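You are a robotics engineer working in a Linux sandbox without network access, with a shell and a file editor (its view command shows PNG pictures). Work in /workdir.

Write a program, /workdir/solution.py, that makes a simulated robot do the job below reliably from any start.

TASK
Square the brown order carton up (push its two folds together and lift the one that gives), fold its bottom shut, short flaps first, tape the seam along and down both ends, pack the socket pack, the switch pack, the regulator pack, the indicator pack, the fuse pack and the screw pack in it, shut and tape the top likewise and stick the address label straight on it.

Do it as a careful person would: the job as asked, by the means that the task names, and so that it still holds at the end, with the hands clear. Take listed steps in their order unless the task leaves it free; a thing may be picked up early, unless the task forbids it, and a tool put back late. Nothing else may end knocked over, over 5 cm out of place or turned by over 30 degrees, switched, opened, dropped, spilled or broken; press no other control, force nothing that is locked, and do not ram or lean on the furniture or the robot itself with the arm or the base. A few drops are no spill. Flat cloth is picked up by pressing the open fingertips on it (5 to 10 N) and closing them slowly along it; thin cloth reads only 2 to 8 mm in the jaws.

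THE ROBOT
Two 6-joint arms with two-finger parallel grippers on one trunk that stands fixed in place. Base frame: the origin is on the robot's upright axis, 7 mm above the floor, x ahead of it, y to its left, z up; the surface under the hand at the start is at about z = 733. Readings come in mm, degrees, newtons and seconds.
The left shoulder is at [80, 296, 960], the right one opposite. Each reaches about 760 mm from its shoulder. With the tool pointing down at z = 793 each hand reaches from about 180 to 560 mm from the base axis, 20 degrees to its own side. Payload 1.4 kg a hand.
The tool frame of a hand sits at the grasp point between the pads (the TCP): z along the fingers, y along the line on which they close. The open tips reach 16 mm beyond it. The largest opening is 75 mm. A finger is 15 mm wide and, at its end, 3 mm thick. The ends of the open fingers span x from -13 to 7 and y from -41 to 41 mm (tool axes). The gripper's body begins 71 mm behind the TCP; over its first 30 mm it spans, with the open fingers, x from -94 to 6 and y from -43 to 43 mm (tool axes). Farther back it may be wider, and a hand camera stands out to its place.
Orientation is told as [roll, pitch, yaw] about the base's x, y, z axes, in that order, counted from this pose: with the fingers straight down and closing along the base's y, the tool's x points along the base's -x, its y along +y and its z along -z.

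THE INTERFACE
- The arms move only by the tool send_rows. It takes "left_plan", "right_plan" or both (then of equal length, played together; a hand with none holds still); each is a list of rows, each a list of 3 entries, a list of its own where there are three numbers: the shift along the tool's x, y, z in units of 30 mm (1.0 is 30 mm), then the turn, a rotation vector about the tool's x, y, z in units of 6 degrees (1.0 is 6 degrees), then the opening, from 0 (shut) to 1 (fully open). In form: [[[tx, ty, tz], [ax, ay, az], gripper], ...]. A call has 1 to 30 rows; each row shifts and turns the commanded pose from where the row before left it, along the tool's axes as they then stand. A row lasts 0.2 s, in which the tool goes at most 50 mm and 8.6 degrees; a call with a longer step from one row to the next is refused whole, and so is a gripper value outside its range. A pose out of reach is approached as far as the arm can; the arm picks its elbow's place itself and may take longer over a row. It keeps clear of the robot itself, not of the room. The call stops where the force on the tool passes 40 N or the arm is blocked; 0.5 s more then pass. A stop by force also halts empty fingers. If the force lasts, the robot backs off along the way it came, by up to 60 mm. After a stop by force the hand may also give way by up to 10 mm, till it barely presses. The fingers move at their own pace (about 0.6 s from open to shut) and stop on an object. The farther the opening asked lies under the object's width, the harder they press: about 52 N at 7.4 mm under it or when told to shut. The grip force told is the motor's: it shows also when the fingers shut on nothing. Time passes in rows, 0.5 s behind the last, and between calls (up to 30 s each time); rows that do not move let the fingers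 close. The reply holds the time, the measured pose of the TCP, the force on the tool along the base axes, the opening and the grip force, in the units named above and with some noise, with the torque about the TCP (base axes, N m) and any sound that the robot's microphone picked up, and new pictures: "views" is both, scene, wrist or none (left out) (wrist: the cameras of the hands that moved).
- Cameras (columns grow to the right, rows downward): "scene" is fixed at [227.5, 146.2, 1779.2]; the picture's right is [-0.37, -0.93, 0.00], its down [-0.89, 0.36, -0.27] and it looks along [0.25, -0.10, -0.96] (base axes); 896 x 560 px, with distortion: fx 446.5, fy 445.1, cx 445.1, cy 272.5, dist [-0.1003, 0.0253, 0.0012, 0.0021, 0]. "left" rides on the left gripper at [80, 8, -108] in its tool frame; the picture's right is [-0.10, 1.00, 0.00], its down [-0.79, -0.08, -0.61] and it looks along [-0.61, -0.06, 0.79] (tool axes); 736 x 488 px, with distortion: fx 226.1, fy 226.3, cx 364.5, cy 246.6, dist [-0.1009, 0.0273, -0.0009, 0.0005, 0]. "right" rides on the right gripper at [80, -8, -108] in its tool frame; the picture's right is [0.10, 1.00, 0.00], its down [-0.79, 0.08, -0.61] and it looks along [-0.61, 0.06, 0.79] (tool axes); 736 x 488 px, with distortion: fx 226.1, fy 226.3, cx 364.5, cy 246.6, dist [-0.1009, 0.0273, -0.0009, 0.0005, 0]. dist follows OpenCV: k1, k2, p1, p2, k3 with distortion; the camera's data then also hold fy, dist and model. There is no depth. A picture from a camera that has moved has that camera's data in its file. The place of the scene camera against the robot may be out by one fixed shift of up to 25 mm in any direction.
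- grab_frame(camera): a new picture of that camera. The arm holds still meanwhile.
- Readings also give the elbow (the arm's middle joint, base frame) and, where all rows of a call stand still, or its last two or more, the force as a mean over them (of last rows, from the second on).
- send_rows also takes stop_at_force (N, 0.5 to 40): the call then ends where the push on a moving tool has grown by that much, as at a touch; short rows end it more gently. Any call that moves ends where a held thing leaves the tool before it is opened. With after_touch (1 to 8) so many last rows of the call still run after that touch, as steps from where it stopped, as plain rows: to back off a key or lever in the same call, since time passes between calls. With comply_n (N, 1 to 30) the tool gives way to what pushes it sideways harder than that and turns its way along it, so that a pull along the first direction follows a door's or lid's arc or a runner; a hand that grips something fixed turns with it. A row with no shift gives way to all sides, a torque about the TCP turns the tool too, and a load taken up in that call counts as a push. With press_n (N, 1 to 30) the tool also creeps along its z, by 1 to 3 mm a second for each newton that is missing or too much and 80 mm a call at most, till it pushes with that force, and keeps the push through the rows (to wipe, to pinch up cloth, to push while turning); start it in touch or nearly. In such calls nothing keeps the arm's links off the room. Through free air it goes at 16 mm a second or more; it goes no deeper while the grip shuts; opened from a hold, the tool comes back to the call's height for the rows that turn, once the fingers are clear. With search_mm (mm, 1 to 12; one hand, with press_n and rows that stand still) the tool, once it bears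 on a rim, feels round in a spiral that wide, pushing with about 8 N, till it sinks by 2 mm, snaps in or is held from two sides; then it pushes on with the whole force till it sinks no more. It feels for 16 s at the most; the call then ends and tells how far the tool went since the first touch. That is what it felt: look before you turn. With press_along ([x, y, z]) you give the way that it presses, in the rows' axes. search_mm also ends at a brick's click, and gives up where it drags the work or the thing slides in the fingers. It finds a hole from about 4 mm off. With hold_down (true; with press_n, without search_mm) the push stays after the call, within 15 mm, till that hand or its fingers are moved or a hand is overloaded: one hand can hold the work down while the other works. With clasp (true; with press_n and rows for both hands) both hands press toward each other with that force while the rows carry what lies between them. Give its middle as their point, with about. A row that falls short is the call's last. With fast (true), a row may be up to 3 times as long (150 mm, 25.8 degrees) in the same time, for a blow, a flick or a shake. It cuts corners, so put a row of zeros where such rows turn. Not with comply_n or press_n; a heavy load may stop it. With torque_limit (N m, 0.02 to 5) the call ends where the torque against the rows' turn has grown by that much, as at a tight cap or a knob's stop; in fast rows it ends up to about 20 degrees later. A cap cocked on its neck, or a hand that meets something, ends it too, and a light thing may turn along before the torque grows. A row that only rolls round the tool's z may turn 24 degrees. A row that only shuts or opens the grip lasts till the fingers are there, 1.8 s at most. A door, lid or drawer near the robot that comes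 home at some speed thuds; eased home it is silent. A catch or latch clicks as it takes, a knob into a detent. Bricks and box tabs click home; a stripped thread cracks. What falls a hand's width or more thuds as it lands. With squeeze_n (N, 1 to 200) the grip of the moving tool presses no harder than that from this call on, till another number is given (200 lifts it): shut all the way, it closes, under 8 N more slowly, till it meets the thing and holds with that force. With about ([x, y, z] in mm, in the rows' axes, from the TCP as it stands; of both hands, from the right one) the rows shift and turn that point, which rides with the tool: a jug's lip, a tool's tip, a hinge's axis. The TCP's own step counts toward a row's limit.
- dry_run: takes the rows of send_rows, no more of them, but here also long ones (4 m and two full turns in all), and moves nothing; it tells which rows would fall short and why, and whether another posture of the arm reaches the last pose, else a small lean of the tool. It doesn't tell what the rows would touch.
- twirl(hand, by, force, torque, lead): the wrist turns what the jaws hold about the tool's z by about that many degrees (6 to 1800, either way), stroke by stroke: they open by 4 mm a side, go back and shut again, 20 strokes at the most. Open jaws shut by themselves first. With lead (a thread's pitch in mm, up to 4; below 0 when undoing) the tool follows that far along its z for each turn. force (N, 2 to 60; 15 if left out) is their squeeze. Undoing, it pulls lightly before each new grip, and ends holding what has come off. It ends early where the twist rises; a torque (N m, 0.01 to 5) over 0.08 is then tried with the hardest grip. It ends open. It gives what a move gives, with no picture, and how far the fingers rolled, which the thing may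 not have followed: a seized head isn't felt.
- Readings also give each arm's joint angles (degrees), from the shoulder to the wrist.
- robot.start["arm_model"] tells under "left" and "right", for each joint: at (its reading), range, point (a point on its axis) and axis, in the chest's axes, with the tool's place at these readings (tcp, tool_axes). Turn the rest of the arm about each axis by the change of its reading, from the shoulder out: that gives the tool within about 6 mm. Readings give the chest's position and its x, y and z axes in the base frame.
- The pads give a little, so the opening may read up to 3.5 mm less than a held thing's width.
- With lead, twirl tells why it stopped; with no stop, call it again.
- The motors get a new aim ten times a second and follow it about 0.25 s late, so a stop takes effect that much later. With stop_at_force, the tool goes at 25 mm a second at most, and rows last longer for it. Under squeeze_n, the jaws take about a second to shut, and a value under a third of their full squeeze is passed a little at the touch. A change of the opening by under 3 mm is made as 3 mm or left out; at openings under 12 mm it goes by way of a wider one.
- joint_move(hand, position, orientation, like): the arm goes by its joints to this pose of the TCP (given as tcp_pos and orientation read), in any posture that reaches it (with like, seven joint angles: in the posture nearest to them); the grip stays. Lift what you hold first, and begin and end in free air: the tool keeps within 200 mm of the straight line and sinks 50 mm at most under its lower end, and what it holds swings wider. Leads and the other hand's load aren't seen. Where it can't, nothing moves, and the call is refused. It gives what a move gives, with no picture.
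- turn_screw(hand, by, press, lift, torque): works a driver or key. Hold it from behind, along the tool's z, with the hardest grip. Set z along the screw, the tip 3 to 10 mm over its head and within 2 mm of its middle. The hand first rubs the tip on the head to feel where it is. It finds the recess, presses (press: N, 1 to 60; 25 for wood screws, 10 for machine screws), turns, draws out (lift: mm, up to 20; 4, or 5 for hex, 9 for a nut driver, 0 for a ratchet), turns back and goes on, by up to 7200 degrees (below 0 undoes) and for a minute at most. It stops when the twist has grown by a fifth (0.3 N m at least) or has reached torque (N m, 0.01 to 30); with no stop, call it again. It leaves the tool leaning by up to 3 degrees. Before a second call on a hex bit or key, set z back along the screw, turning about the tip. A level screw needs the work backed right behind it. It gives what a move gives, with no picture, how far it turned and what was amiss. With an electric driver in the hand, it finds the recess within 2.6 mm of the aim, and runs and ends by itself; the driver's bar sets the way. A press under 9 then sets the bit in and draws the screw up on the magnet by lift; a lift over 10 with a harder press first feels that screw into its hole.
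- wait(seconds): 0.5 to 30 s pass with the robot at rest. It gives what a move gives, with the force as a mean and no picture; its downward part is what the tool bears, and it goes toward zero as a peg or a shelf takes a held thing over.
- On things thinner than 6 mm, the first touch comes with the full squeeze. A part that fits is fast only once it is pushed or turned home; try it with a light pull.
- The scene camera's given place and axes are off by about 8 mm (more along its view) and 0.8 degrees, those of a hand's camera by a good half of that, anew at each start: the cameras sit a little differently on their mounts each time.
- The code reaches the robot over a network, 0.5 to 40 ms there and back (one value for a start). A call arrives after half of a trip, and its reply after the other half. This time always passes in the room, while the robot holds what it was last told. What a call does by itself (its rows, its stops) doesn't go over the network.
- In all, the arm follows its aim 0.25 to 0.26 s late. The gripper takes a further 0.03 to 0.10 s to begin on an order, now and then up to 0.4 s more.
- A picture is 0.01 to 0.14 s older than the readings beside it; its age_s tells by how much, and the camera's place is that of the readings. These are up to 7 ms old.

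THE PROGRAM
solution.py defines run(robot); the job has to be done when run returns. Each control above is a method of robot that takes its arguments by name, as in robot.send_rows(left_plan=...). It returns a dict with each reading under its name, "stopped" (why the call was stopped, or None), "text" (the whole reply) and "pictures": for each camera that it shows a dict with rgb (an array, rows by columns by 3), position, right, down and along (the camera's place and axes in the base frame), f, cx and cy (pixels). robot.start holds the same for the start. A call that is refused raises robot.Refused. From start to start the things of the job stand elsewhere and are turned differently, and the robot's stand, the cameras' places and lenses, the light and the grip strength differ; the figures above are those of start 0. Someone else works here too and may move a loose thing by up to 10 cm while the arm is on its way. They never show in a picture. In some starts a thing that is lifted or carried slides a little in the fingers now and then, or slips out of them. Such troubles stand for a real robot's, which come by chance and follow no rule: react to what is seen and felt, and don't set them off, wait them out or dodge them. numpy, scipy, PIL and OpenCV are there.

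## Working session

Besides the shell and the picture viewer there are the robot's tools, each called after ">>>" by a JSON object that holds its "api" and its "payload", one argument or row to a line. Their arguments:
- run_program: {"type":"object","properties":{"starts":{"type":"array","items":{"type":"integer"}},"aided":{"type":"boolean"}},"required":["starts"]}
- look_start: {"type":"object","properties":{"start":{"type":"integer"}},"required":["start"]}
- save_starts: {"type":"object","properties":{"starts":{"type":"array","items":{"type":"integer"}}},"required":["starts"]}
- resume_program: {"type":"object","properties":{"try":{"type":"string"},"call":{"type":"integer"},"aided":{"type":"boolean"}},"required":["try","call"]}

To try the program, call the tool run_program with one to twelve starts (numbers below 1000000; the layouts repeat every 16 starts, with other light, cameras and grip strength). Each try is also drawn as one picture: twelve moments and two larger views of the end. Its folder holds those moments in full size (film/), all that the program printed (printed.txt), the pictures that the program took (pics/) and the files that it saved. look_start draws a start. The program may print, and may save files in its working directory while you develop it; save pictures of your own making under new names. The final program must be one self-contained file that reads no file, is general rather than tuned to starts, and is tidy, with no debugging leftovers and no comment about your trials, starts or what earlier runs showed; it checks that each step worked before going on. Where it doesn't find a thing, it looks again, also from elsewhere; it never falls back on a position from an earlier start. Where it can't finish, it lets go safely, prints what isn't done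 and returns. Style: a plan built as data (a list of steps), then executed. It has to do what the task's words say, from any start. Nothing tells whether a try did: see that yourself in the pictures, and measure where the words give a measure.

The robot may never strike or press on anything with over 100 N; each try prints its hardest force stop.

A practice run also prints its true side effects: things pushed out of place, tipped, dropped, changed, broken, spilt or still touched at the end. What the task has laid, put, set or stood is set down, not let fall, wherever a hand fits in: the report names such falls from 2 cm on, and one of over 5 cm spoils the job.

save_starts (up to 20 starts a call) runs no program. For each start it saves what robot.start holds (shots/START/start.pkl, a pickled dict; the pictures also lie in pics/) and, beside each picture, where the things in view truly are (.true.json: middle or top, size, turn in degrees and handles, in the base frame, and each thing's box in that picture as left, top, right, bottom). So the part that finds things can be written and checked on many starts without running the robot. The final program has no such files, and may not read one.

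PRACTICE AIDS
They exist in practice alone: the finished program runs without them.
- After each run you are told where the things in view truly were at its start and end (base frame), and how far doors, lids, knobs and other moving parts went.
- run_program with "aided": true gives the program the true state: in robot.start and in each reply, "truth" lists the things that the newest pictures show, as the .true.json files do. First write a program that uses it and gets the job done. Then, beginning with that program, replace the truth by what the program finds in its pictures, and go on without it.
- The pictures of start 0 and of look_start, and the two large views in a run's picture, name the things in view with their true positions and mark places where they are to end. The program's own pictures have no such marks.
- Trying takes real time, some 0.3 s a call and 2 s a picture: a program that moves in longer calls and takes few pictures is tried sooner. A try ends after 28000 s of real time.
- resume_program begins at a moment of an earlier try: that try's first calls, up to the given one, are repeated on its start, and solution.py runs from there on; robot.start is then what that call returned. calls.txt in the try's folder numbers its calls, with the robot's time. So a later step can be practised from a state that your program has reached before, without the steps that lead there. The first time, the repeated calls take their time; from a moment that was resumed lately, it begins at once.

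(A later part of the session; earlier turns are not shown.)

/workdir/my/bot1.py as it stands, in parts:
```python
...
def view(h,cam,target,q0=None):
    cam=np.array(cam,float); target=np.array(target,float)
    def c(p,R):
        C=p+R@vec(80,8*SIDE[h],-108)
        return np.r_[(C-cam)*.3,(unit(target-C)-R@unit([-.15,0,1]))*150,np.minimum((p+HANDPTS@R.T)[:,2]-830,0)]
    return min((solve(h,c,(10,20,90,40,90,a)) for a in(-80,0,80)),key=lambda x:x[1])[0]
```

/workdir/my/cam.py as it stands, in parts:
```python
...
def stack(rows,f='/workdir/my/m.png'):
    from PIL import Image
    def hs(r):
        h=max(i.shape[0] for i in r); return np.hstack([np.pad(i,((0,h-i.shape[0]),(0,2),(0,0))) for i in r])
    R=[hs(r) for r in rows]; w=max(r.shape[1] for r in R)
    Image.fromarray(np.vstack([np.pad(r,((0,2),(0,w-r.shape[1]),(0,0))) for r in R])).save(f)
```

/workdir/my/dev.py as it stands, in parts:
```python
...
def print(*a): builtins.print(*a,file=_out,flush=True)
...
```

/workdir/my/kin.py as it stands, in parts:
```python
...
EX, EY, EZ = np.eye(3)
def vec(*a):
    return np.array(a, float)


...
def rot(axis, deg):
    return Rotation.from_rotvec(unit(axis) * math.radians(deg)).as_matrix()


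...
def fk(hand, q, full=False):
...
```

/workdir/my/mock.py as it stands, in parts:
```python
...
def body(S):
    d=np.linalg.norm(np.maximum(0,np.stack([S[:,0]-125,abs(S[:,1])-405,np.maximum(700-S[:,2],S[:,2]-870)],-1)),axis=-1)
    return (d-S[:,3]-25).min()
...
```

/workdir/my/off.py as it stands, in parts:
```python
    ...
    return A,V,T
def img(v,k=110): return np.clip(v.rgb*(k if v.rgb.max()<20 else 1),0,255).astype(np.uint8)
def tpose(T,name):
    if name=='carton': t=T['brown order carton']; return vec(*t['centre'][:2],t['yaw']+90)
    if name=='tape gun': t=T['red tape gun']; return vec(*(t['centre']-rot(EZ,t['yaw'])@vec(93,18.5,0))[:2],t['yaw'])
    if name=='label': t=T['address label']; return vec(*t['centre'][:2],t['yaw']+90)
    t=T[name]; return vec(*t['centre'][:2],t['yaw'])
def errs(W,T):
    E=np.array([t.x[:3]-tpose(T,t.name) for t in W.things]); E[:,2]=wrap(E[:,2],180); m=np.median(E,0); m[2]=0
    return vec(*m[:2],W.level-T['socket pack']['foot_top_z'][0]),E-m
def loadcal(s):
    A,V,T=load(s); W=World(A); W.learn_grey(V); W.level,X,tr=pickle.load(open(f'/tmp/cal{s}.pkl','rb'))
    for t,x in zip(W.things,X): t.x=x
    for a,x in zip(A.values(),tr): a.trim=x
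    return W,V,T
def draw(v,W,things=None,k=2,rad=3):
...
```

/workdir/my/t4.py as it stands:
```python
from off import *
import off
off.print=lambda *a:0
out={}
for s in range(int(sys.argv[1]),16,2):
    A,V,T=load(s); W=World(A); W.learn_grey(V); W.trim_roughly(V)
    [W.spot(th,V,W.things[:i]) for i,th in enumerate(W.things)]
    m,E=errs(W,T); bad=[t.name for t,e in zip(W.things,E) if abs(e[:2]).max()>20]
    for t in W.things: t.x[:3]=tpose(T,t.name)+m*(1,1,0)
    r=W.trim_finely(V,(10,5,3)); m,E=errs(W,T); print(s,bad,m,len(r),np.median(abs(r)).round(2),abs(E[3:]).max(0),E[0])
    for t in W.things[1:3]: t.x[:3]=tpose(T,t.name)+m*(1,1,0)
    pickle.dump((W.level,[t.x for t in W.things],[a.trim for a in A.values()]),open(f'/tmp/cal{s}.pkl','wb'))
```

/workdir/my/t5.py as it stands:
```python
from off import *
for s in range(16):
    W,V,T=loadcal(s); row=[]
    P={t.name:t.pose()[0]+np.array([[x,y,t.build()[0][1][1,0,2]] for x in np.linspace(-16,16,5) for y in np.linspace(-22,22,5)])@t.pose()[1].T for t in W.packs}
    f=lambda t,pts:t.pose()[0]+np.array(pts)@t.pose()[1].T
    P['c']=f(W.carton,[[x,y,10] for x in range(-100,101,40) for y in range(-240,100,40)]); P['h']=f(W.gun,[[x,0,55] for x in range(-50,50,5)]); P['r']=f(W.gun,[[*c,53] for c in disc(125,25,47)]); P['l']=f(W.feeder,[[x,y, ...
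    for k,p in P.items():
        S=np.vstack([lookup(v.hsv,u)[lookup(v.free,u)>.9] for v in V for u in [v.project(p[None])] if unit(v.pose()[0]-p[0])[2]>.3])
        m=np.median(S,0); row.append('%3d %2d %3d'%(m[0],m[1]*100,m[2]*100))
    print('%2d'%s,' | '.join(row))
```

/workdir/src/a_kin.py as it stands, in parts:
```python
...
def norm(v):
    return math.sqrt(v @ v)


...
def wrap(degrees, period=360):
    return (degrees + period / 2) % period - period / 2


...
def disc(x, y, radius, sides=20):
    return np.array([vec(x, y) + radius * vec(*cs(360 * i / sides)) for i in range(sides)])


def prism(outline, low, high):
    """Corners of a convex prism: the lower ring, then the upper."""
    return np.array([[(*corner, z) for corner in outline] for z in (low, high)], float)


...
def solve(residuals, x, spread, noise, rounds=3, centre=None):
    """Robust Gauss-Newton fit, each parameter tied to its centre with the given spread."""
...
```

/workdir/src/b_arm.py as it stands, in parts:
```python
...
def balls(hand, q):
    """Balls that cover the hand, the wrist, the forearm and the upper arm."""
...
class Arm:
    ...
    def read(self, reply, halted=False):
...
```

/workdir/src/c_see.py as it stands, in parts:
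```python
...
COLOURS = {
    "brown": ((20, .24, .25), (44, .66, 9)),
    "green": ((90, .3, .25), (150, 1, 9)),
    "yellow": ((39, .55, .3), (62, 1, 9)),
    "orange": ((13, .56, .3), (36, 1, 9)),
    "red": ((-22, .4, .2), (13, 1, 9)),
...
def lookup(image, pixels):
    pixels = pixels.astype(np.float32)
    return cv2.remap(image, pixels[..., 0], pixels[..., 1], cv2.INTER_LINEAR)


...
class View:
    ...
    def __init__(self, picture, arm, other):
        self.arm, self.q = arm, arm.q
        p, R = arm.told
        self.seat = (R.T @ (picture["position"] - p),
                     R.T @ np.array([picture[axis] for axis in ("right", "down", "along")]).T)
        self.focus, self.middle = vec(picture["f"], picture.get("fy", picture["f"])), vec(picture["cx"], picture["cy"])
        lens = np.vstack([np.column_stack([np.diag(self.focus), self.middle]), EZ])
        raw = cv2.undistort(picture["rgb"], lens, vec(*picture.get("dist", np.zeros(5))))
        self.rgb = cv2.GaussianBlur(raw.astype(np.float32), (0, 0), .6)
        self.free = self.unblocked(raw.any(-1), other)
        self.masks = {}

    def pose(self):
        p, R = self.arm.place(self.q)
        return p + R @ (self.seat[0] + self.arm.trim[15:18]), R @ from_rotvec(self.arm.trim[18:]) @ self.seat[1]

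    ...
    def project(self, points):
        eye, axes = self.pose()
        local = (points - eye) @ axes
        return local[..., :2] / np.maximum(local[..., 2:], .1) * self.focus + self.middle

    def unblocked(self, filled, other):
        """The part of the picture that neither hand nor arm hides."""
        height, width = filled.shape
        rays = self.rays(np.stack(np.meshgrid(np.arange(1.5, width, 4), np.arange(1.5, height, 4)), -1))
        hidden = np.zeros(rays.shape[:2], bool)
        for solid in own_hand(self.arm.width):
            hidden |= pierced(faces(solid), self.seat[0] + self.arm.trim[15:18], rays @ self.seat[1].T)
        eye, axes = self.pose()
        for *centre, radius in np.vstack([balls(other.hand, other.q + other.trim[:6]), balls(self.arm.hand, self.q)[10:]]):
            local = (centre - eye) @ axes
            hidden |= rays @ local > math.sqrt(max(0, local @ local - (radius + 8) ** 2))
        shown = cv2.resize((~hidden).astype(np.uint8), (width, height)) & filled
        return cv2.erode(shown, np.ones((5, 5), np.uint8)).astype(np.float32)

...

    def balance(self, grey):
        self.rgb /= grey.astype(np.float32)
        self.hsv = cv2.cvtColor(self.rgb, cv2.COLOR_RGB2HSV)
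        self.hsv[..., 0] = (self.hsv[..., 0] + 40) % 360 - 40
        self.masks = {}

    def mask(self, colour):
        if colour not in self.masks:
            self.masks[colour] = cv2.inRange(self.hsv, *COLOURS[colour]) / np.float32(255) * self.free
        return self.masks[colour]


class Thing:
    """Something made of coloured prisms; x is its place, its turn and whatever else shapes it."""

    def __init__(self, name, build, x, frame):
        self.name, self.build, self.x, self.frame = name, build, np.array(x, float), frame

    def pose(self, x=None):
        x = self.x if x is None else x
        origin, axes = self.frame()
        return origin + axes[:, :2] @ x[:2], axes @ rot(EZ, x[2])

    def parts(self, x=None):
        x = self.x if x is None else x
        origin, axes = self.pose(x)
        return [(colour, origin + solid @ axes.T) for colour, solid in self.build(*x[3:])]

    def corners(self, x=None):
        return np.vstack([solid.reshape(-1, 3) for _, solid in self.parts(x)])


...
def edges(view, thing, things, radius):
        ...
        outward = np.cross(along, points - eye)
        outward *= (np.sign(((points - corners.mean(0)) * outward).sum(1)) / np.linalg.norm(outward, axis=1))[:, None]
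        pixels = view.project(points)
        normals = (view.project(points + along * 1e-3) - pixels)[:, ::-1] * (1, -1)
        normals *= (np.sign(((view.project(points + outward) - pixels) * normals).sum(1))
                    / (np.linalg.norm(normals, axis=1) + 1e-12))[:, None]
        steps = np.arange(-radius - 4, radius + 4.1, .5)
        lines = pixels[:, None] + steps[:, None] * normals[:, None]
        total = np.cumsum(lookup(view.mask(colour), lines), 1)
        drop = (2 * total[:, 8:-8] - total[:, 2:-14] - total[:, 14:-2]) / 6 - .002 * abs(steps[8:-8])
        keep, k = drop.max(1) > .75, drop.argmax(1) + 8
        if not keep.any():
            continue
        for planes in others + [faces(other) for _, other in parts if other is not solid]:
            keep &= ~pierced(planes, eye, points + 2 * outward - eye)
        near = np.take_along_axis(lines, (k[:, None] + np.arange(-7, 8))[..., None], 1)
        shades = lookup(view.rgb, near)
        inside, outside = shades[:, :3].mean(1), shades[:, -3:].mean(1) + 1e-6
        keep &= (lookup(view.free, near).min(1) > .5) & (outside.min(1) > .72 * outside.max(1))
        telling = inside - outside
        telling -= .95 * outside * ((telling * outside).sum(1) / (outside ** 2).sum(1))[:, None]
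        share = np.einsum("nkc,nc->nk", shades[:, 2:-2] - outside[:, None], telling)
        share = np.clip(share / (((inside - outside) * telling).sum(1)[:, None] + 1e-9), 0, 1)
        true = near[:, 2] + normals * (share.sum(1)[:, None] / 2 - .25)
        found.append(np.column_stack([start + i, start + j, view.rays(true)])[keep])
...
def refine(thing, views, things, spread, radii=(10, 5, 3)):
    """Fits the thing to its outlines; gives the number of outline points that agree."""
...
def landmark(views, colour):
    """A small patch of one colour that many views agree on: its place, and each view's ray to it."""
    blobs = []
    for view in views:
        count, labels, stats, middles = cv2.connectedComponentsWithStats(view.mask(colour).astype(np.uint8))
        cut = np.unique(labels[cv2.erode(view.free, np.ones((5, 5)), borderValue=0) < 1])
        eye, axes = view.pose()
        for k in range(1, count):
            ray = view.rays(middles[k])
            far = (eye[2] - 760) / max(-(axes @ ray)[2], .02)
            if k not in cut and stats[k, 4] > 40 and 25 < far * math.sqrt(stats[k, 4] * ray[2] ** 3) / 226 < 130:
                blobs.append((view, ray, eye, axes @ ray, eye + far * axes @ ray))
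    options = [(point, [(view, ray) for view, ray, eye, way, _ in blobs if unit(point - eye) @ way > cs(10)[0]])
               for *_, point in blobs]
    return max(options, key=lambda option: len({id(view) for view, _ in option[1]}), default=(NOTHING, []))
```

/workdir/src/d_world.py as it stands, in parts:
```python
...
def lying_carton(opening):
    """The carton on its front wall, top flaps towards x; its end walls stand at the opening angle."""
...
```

```bash
cd /workdir/src; python3 - <<'E'
s=open('c_see.py').read()
s=s.replace("""        self.rgb = cv2.GaussianBlur(raw.astype(np.float32), (0, 0), .6)
        self.free = self.unblocked(raw.any(-1), other)
        self.masks = {}
""","""        self.rgb = cv2.GaussianBlur(raw, (0, 0), .6)
        self.free = self.unblocked(raw.any(-1), other)
""")
s=s.replace("return cv2.erode(shown, np.ones((5, 5), np.uint8)).astype(np.float32)","return 255 * cv2.erode(shown, np.ones((5, 5)))")
a=s.index("    def balance("); b=s.index("class Thing")
s=s[:a]+'''    def balance(self, grey):
        self.grey = grey
        hsv = hue_image(self.rgb / 255 / grey)
        self.mask = {colour: cv2.inRange(hsv, *limits) & self.free for colour, limits in COLOURS.items()}


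'''+s[b:]
s=s.replace("return cv2.remap(image, pixels[..., 0], pixels[..., 1], cv2.INTER_LINEAR)",'''return cv2.remap(image, pixels[..., 0], pixels[..., 1], cv2.INTER_LINEAR) / np.float32(255)


def hue_image(rgb):
    hsv = cv2.cvtColor(rgb.astype(np.float32), cv2.COLOR_RGB2HSV)
    hsv[..., 0] = (hsv[..., 0] + 40) % 360 - 40
    return hsv''')
s=s.replace("view.mask(colour).astype(np.uint8)","view.mask[colour]").replace("view.mask(colour)","view.mask[colour]").replace("shades = lookup(view.rgb, near)","shades = lookup(view.rgb, near) / view.grey")
open('c_see.py','w').write(s)
s=open('../my/off.py').read()
a=s.index("def errs"); b=s.index("def loadcal")
s=s[:a]+'''def gauge(W,T):
    A=np.array([tpose(T,t.name)[:2] for t in W.packs+[W.carton]]); B=np.array([t.x[:2] for t in W.packs+[W.carton]])
    return solve(lambda g:((A-(450,100))@rot(EZ,g[2])[:2,:2].T+(450,100)+g[:2]-B).ravel(),vec(*np.median(B-A,0),0),vec(30,30,2),3,6)[0]
def gpose(T,name,g): p=tpose(T,name); return vec(*(rot(EZ,g[2])[:2,:2]@(p[:2]-(450,100))+(450,100)+g[:2]),p[2]+g[2])
def errs(W,T):
    g=gauge(W,T); E=np.array([t.x[:3]-gpose(T,t.name,g) for t in W.things]); E[3:,2]=wrap(E[3:,2],180); E[:,2]=wrap(E[:,2])
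    return vec(*g,W.level-T['socket pack']['foot_top_z'][0]),E
'''+s[b:]
s=s.replace("return np.clip(v.rgb*(k if v.rgb.max()<20 else 1),0,255).astype(np.uint8)","return v.rgb.copy()")
open('../my/off.py','w').write(s)
E
cd ../my; sed -i 's/tpose(T,t.name)+m\*(1,1,0)/gpose(T,t.name,m)/' t4.py; sed -i 's/lookup(v.hsv,u)/hue_image(lookup(v.rgb,u)\/v.grey)/' t5.py
export OMP_NUM_THREADS=1; python3 t4.py 0 > /tmp/o0 & python3 t4.py 1; wait; cat /tmp/o0; python3 t5.py | tail -8
cat > t6.py <<'E'
from off import *
W,V,T=loadcal(7)
stack([[draw(V[2],W)[:520,:1000],draw(V[3],W)[:520,:800]],[draw(V[13],W)[:640,:1000],draw(V[23],W)[:640,200:1000]]])
E
python3 t6.py
```

```text
1 [] [-5.7  0.1 -0.5  1.4] 4863 0.36 [1.5 1.8 1.1] [-0.5 -1.1  0.1]
3 ['label'] [-6.5  3.2 -0.  -0.2] 4033 0.33 [1.7 2.5 1.6] [-0.1 -2.8  0.2]
5 [] [ 8.1 12.7  1.1 -0.1] 3592 0.44 [2.  2.3 3.5] [-0.  -1.6 -0.4]
7 ['regulator pack'] [-5.5  4.4  0.2  2.8] 3202 0.4 [2.7 5.2 4.8] [ 0.7 -2.1  0.4]
9 [] [3.7 4.3 0.8 2.1] 4946 0.38 [0.7 1.6 0.8] [ 0.3 -1.2 -0.5]
11 ['switch pack'] [-5.2  5.2 -0.1  0.2] 3137 0.39 [2.6 3.3 2.7] [ 0.7 -3.2 -0.6]
13 ['label'] [3.7 7.8 0.4 2.4] 3594 0.42 [1.6 1.3 2.7] [ 0.2 -3.1 -0.3]
15 [] [-8.3  3.4  0.4  2.4] 3390 0.36 [1.9 1.9 1.4] [ 0.1 -1.1  0.1]
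0 [] [ 6.4  7.2  0.7 -1.5] 4612 0.38 [2.1 1.6 1.6] [-0.3 -3.2 -0.1]
2 [] [-1.2  4.8  0.4  0.7] 4085 0.35 [1.  2.7 0.9] [-0.1 -2.6  0.1]
4 ['fuse pack'] [-14.1   6.7   0.1   4.3] 2825 0.33 [2.3 1.5 2. ] [ 0.3 -2.  -0.2]
6 [] [-0.4  3.7  0.3 -1.1] 4117 0.42 [1.3 0.8 1. ] [-0.3 -4.4 -0.2]
8 ['label'] [-3.8 -0.  -0.   2.7] 4083 0.43 [1.4 1.2 2.8] [-1.  -1.1  0.4]
10 [] [7.9 4.4 0.3 0.5] 5047 0.39 [1.7 0.8 1.3] [-1.1 -2.   0.2]
12 [] [ 7.8 -4.3 -0.4 -0.6] 3769 0.44 [1.6 1.8 1.5] [-0.8 -0.8 -0.3]
14 [] [ 1.7  7.3  0.5 -1.6] 3962 0.4 [1.5 2.  2.9] [-0.6 -3.5  0.2]
 8 123 47 117 | 214 23  70 |  26 68 142 |   3 62 118 |  48 65 140 |  32  3 140 |  31 38 113 |  -2  9  91 |  28 62 116 |   7  8 155
 9 126 53 124 | 217 22  72 |  29 79 167 |   8 68 137 |  49 72 162 |  51  2 162 |  35 48 121 | 204  6  89 |  32 70 124 |  17  1 167
10 119 54 121 | 212 24  61 |  24 70 141 |   1 62 124 |  47 69 142 | 105  3 141 |  29 40 105 |   4 13  94 |  30 68 110 |  56  1 138
11 119 50 174 | 215 26  89 |  25 66 192 |   3 58 183 |  46 66 216 |  41  3 209 |  29 39 159 |   8 26 108 |  32 69 154 |  25  1 187
12 115 51 109 | 213 18  62 |  22 59 125 |  -4 57 113 |  49 57 126 | 264  8 131 |  34 41  95 |  35  8  94 |  30 66 100 | 235  5 120
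13 115 56 115 | 213 17  69 |  21 69 148 |   0 60 128 |  44 75 147 |  28  3 139 |  29 44 103 |   1 40  89 |  28 69 116 |  24  3 131
14 118 52 130 | 212 25  71 |  23 73 163 |   0 61 139 |  46 72 161 |  38  2 151 |  32 39 109 |   4 35  94 |  30 64 108 |  23  1 141
15 122 57 130 | 212 32  65 |  22 78 171 |   2 66 142 |  46 74 170 |  47  3 159 |  34 40 122 |   6 36 109 |  29 72 143 |  28  3 163
```

View /workdir/my/m.png

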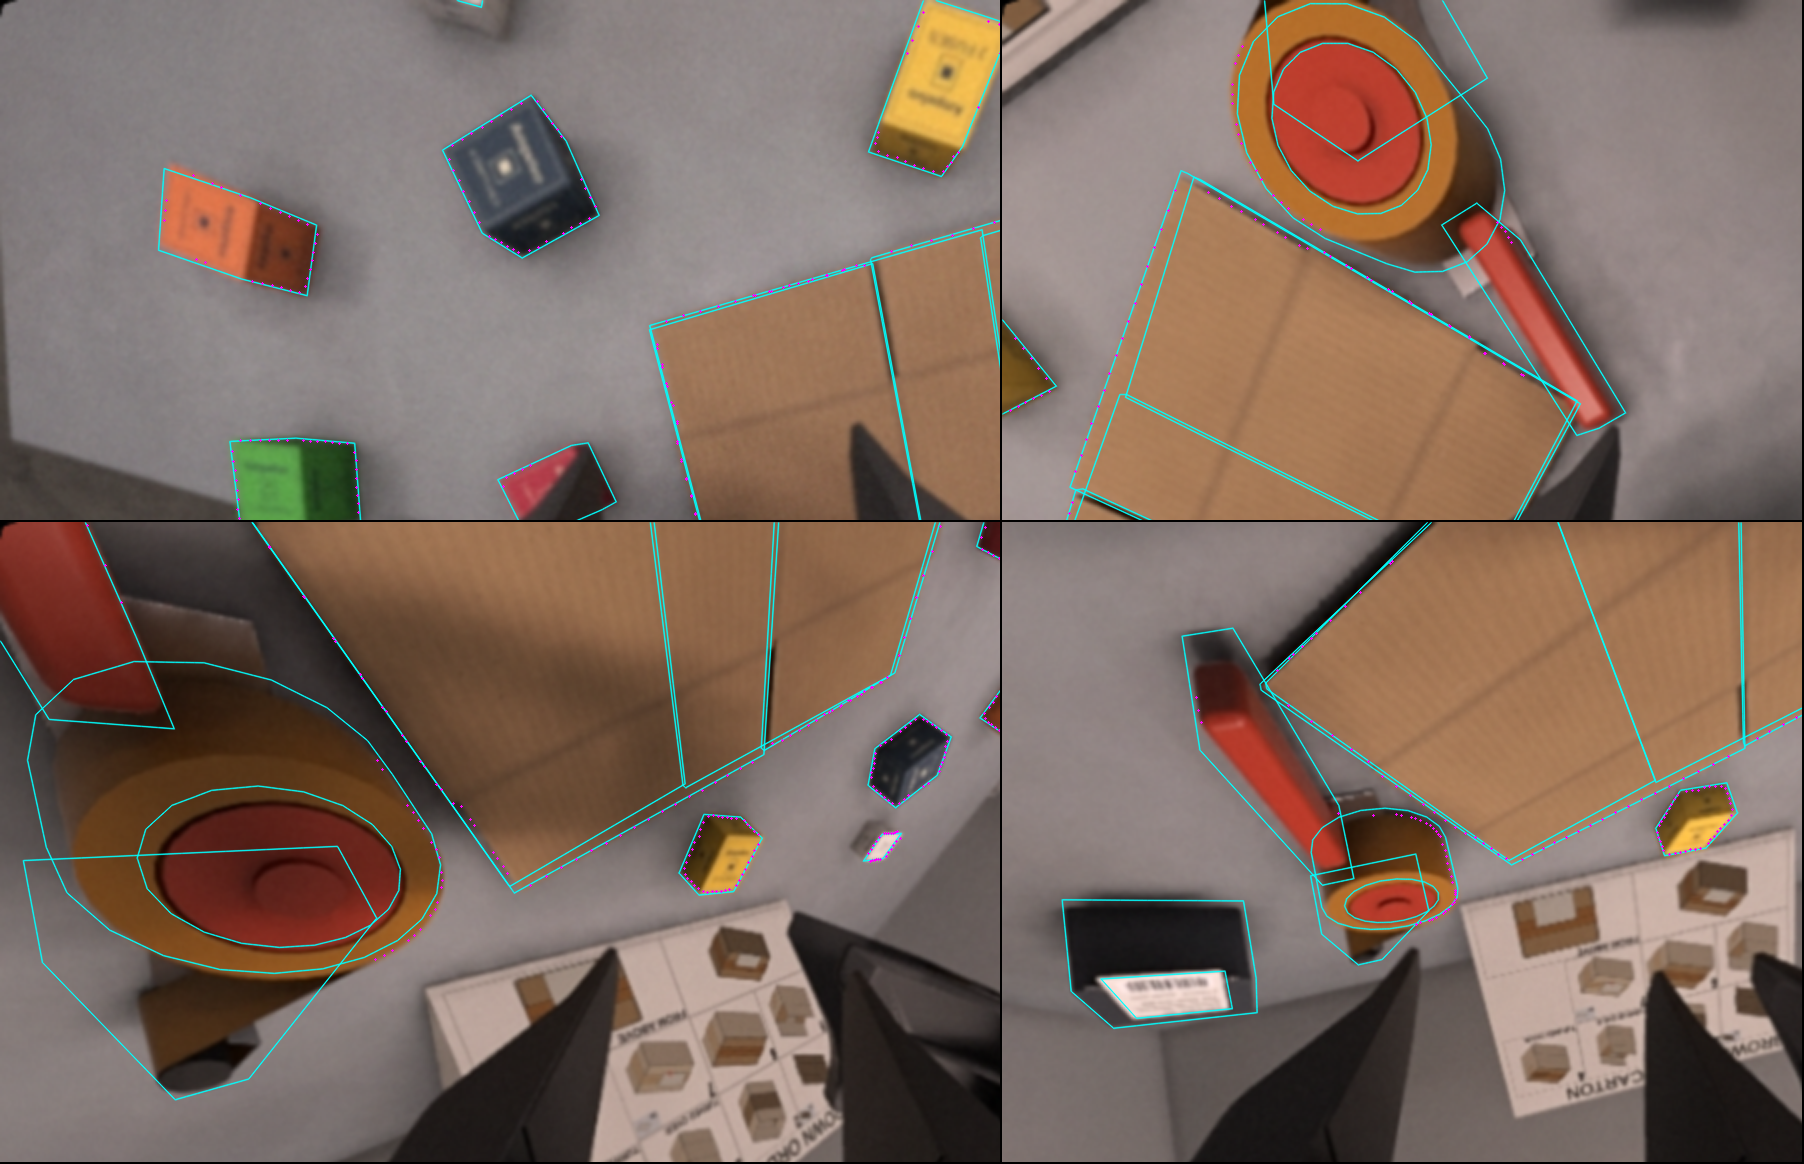

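```bash
cd /workdir/my; cat > an21.py <<'E'
from off import *
from mock import body
rng=np.random.default_rng(1); h='left'
CR=np.array([[-.1,1,0],[-.79,-.08,-.61],[-.61,-.06,.79]]); CP=vec(80,8,-108)
X=np.array([[x,y,760] for x in range(130,790,50) for y in range(0,720,50) if x>200 or y>400],float)
def cov(q):
    p,R=fk(h,q); eye=p+R@CP; C=(X-eye)@R@CR.T; u=226*C[:,:2]/np.maximum(C[:,2:],1); d=np.linalg.norm(C,axis=1)
    ok=(abs(u[:,0])<340)&(abs(u[:,1])<225)&~((u[:,1]>-50)&(abs(u[:,0])<130+u[:,1]))
    return ok*((eye[2]-760)/d)**2*np.minimum(1,450/d)
S=[[44, -15, 137, 49, 116, -108], [23, 30, 87, 55, 52, -107], [-23, 9, 137, -21, 48, -63], [-34, -12, 142, -5, 22, -67], [-19, 40, 78, 67, 26, -78], [21, 30, 83, 39, 51, 13], [-23, 27, 110, 73, 64, 33], [4, 36, 91, 79, 55, 77], [4, 30, 101, -8, 24, 91], [12, 14, 147, -34, 43, 58], [52, -16, 136, 17, 110, 49]]
base=sum(cov(vec(*q)) for q in S); C=[]
while len(C)<6000:
    q=rng.uniform([-45,-35,50,0,50,-108],[60,50,150,83,130,108]).round(); B=balls(h,q)
    if (B[:13,2]-B[:13,3]).min()<900 or (B[:,0]+B[:,3]).max()>590 or (B[:,1]-B[:,3]).min()<15 or (B[:,1]+B[:,3]).max()>600 or body(B[:15])<15 or np.hypot(*(B[:13,:2]-(60,300)).T).min()<170: continue
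    C.append((q,cov(q)))
M=np.array([c for q,c in C]); f=lambda c:(1-np.exp(-c/.8)).mean(-1)
for n in(3,4,5):
    sel=[]
    for it in range(5*n):
        if len(sel)==n: sel.pop(0)
        sel.append(f(base+M[sel].sum(0)+M).argmax())
    c=base+M[sel].sum(0); print(n,f(base),f(c),np.sort(c)[[0,3,10]],[C[i][0].astype(int).tolist() for i in sel])
E
python3 an21.py
cat > an22.py <<'E'
from off import *
import off
COLOURS['red']=((-22,.3,.2),(15,1,9))
def gs(x0,x1,hw,z0,z1,ch,cx,cy,rh,zh,rr,zr0,zr1):
    o=[(-hw+ch,z0),(hw-ch,z0),(hw,z0+ch),(hw,z1-ch),(hw-ch,z1),(-hw+ch,z1),(-hw,z1-ch),(-hw,z0+ch)]
    return [("red",prism(o,x0,x1)[...,[2,0,1]]),("orange",prism(disc(cx,cy,rr),zr0,zr1))]
for s in (1,3,6,7,9,10,12):
    W,V,T=loadcal(s); g=Thing('g',gs,[*W.gun.x,-56,64,10,8,52,4,125,25,34,54,55,5,53],W.table)
    n=refine(g,V,W.things[2:]+[W.carton],[.01]*3+[5]*13,(10,6,4,3)); print(s,n,g.x[3:])
def cs_(a,b,c,d,e,f):
    P=lying_carton(2); out=[]
    for k,(_,p) in enumerate(P):
        p=p.copy(); u=p[...,1]; u+=np.where(u>100,a,0)+np.where(u<-250,b,0); t=p[...,0]; t+=np.where(t>0,(c,e)[k%2],(d,f)[k%2]); out.append(('brown',p))
    return out
for s in (1,3,6,9,10,12):
    W,V,T=loadcal(s); g=Thing('g',cs_,[*gpose(T,'carton',gauge(W,T)),0,0,0,0,0,0],W.table)
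    n=refine(g,V,W.things[1:],[.01]*3+[5]*6,(6,4,3)); print(s,n,g.x[3:])
E
python3 an22.py
```

```text
3 0.4509738291097218 0.8405209040986877 [0.4 0.4 0.7] [[13, 19, 85, 66, 126, -106], [1, 14, 50, 78, 118, -79], [2, 6, 100, 73, 118, -107]]
4 0.4509738291097218 0.8880012082304155 [0.4 0.6 0.8] [[13, 19, 85, 66, 126, -106], [1, 14, 50, 78, 118, -79], [20, -8, 112, 60, 128, -96], [40, 9, 70, 79, 119, -101]]
5 0.4509738291097218 0.9194977854929686 [0.7 0.9 1.1] [[13, 19, 85, 66, 126, -106], [-5, 5, 70, 73, 111, -67], [2, 6, 100, 73, 118, -107], [40, 9, 70, 79, 119, -101], [-5, 29, 72, 60, 121, -102]]
1 544 [-59.   67.8  10.5  14.1  46.5   3.4 128.5  25.3  34.   54.   52.7   6.6  53.7]
3 558 [-58.9  68.3  10.1  14.   43.4   1.6 128.9  25.9  34.   54.   51.9   6.2  54.7]
6 414 [-59.8  66.8  13.1  15.2  46.2   4.2 129.1  22.9  34.   54.   53.    5.   52.8]
7 990 [-59.   68.5  10.2  14.3  44.7   0.7 129.8  25.1  34.   54.   52.9   6.3  54.9]
9 481 [-58.6  69.2  10.3  12.8  45.    2.8 129.6  25.6  34.   54.   52.8   5.5  54.2]
10 676 [-60.7  66.1  10.   15.5  47.1   1.5 127.7  24.9  34.   54.   51.7   6.6  54.8]
12 727 [-60.6  66.5   9.8  14.4  45.2   1.2 127.2  24.9  34.   54.   51.8   5.   54.1]
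1 1856 [-2.2  0.3  0.4 -0.4  0.3 -0.1]
3 1787 [-2.8 -2.   1.4  0.8  1.3  0.8]
6 1794 [-4.9 -3.1 -0.5 -1.4 -0.3 -2.2]
9 1728 [-1.6  0.7 -0.1 -0.9  0.9 -1.1]
10 2067 [-2.7 -1.1 -0.4 -1.3 -1.3 -0.3]
12 1619 [-0.2 -0.7 -1.3 -1.6 -0.1 -1.7]
```

```bash
cd /workdir/my; cat > t7.py <<'E'
from off import *
R=[]
for s in range(16):
    W,V,T=loadcal(s); P=GRID+W.level*EZ; a=0;c=1e-3
    for v in V:
        u=v.project(P); sg=v.pose()[0]-P; w=np.maximum(sg[...,2]/np.linalg.norm(sg,axis=-1),0)**2*lookup(v.free,u)
        a=a+w[...,None]*lookup(v.rgb,u)/v.grey; c=c+w
    R.append(np.clip(a/c[...,None]*140,0,255).astype(np.uint8)[::-1,::-1])
stack([R[i:i+4] for i in range(0,16,4)])
E
python3 t7.py
```

```text
(no output)
```

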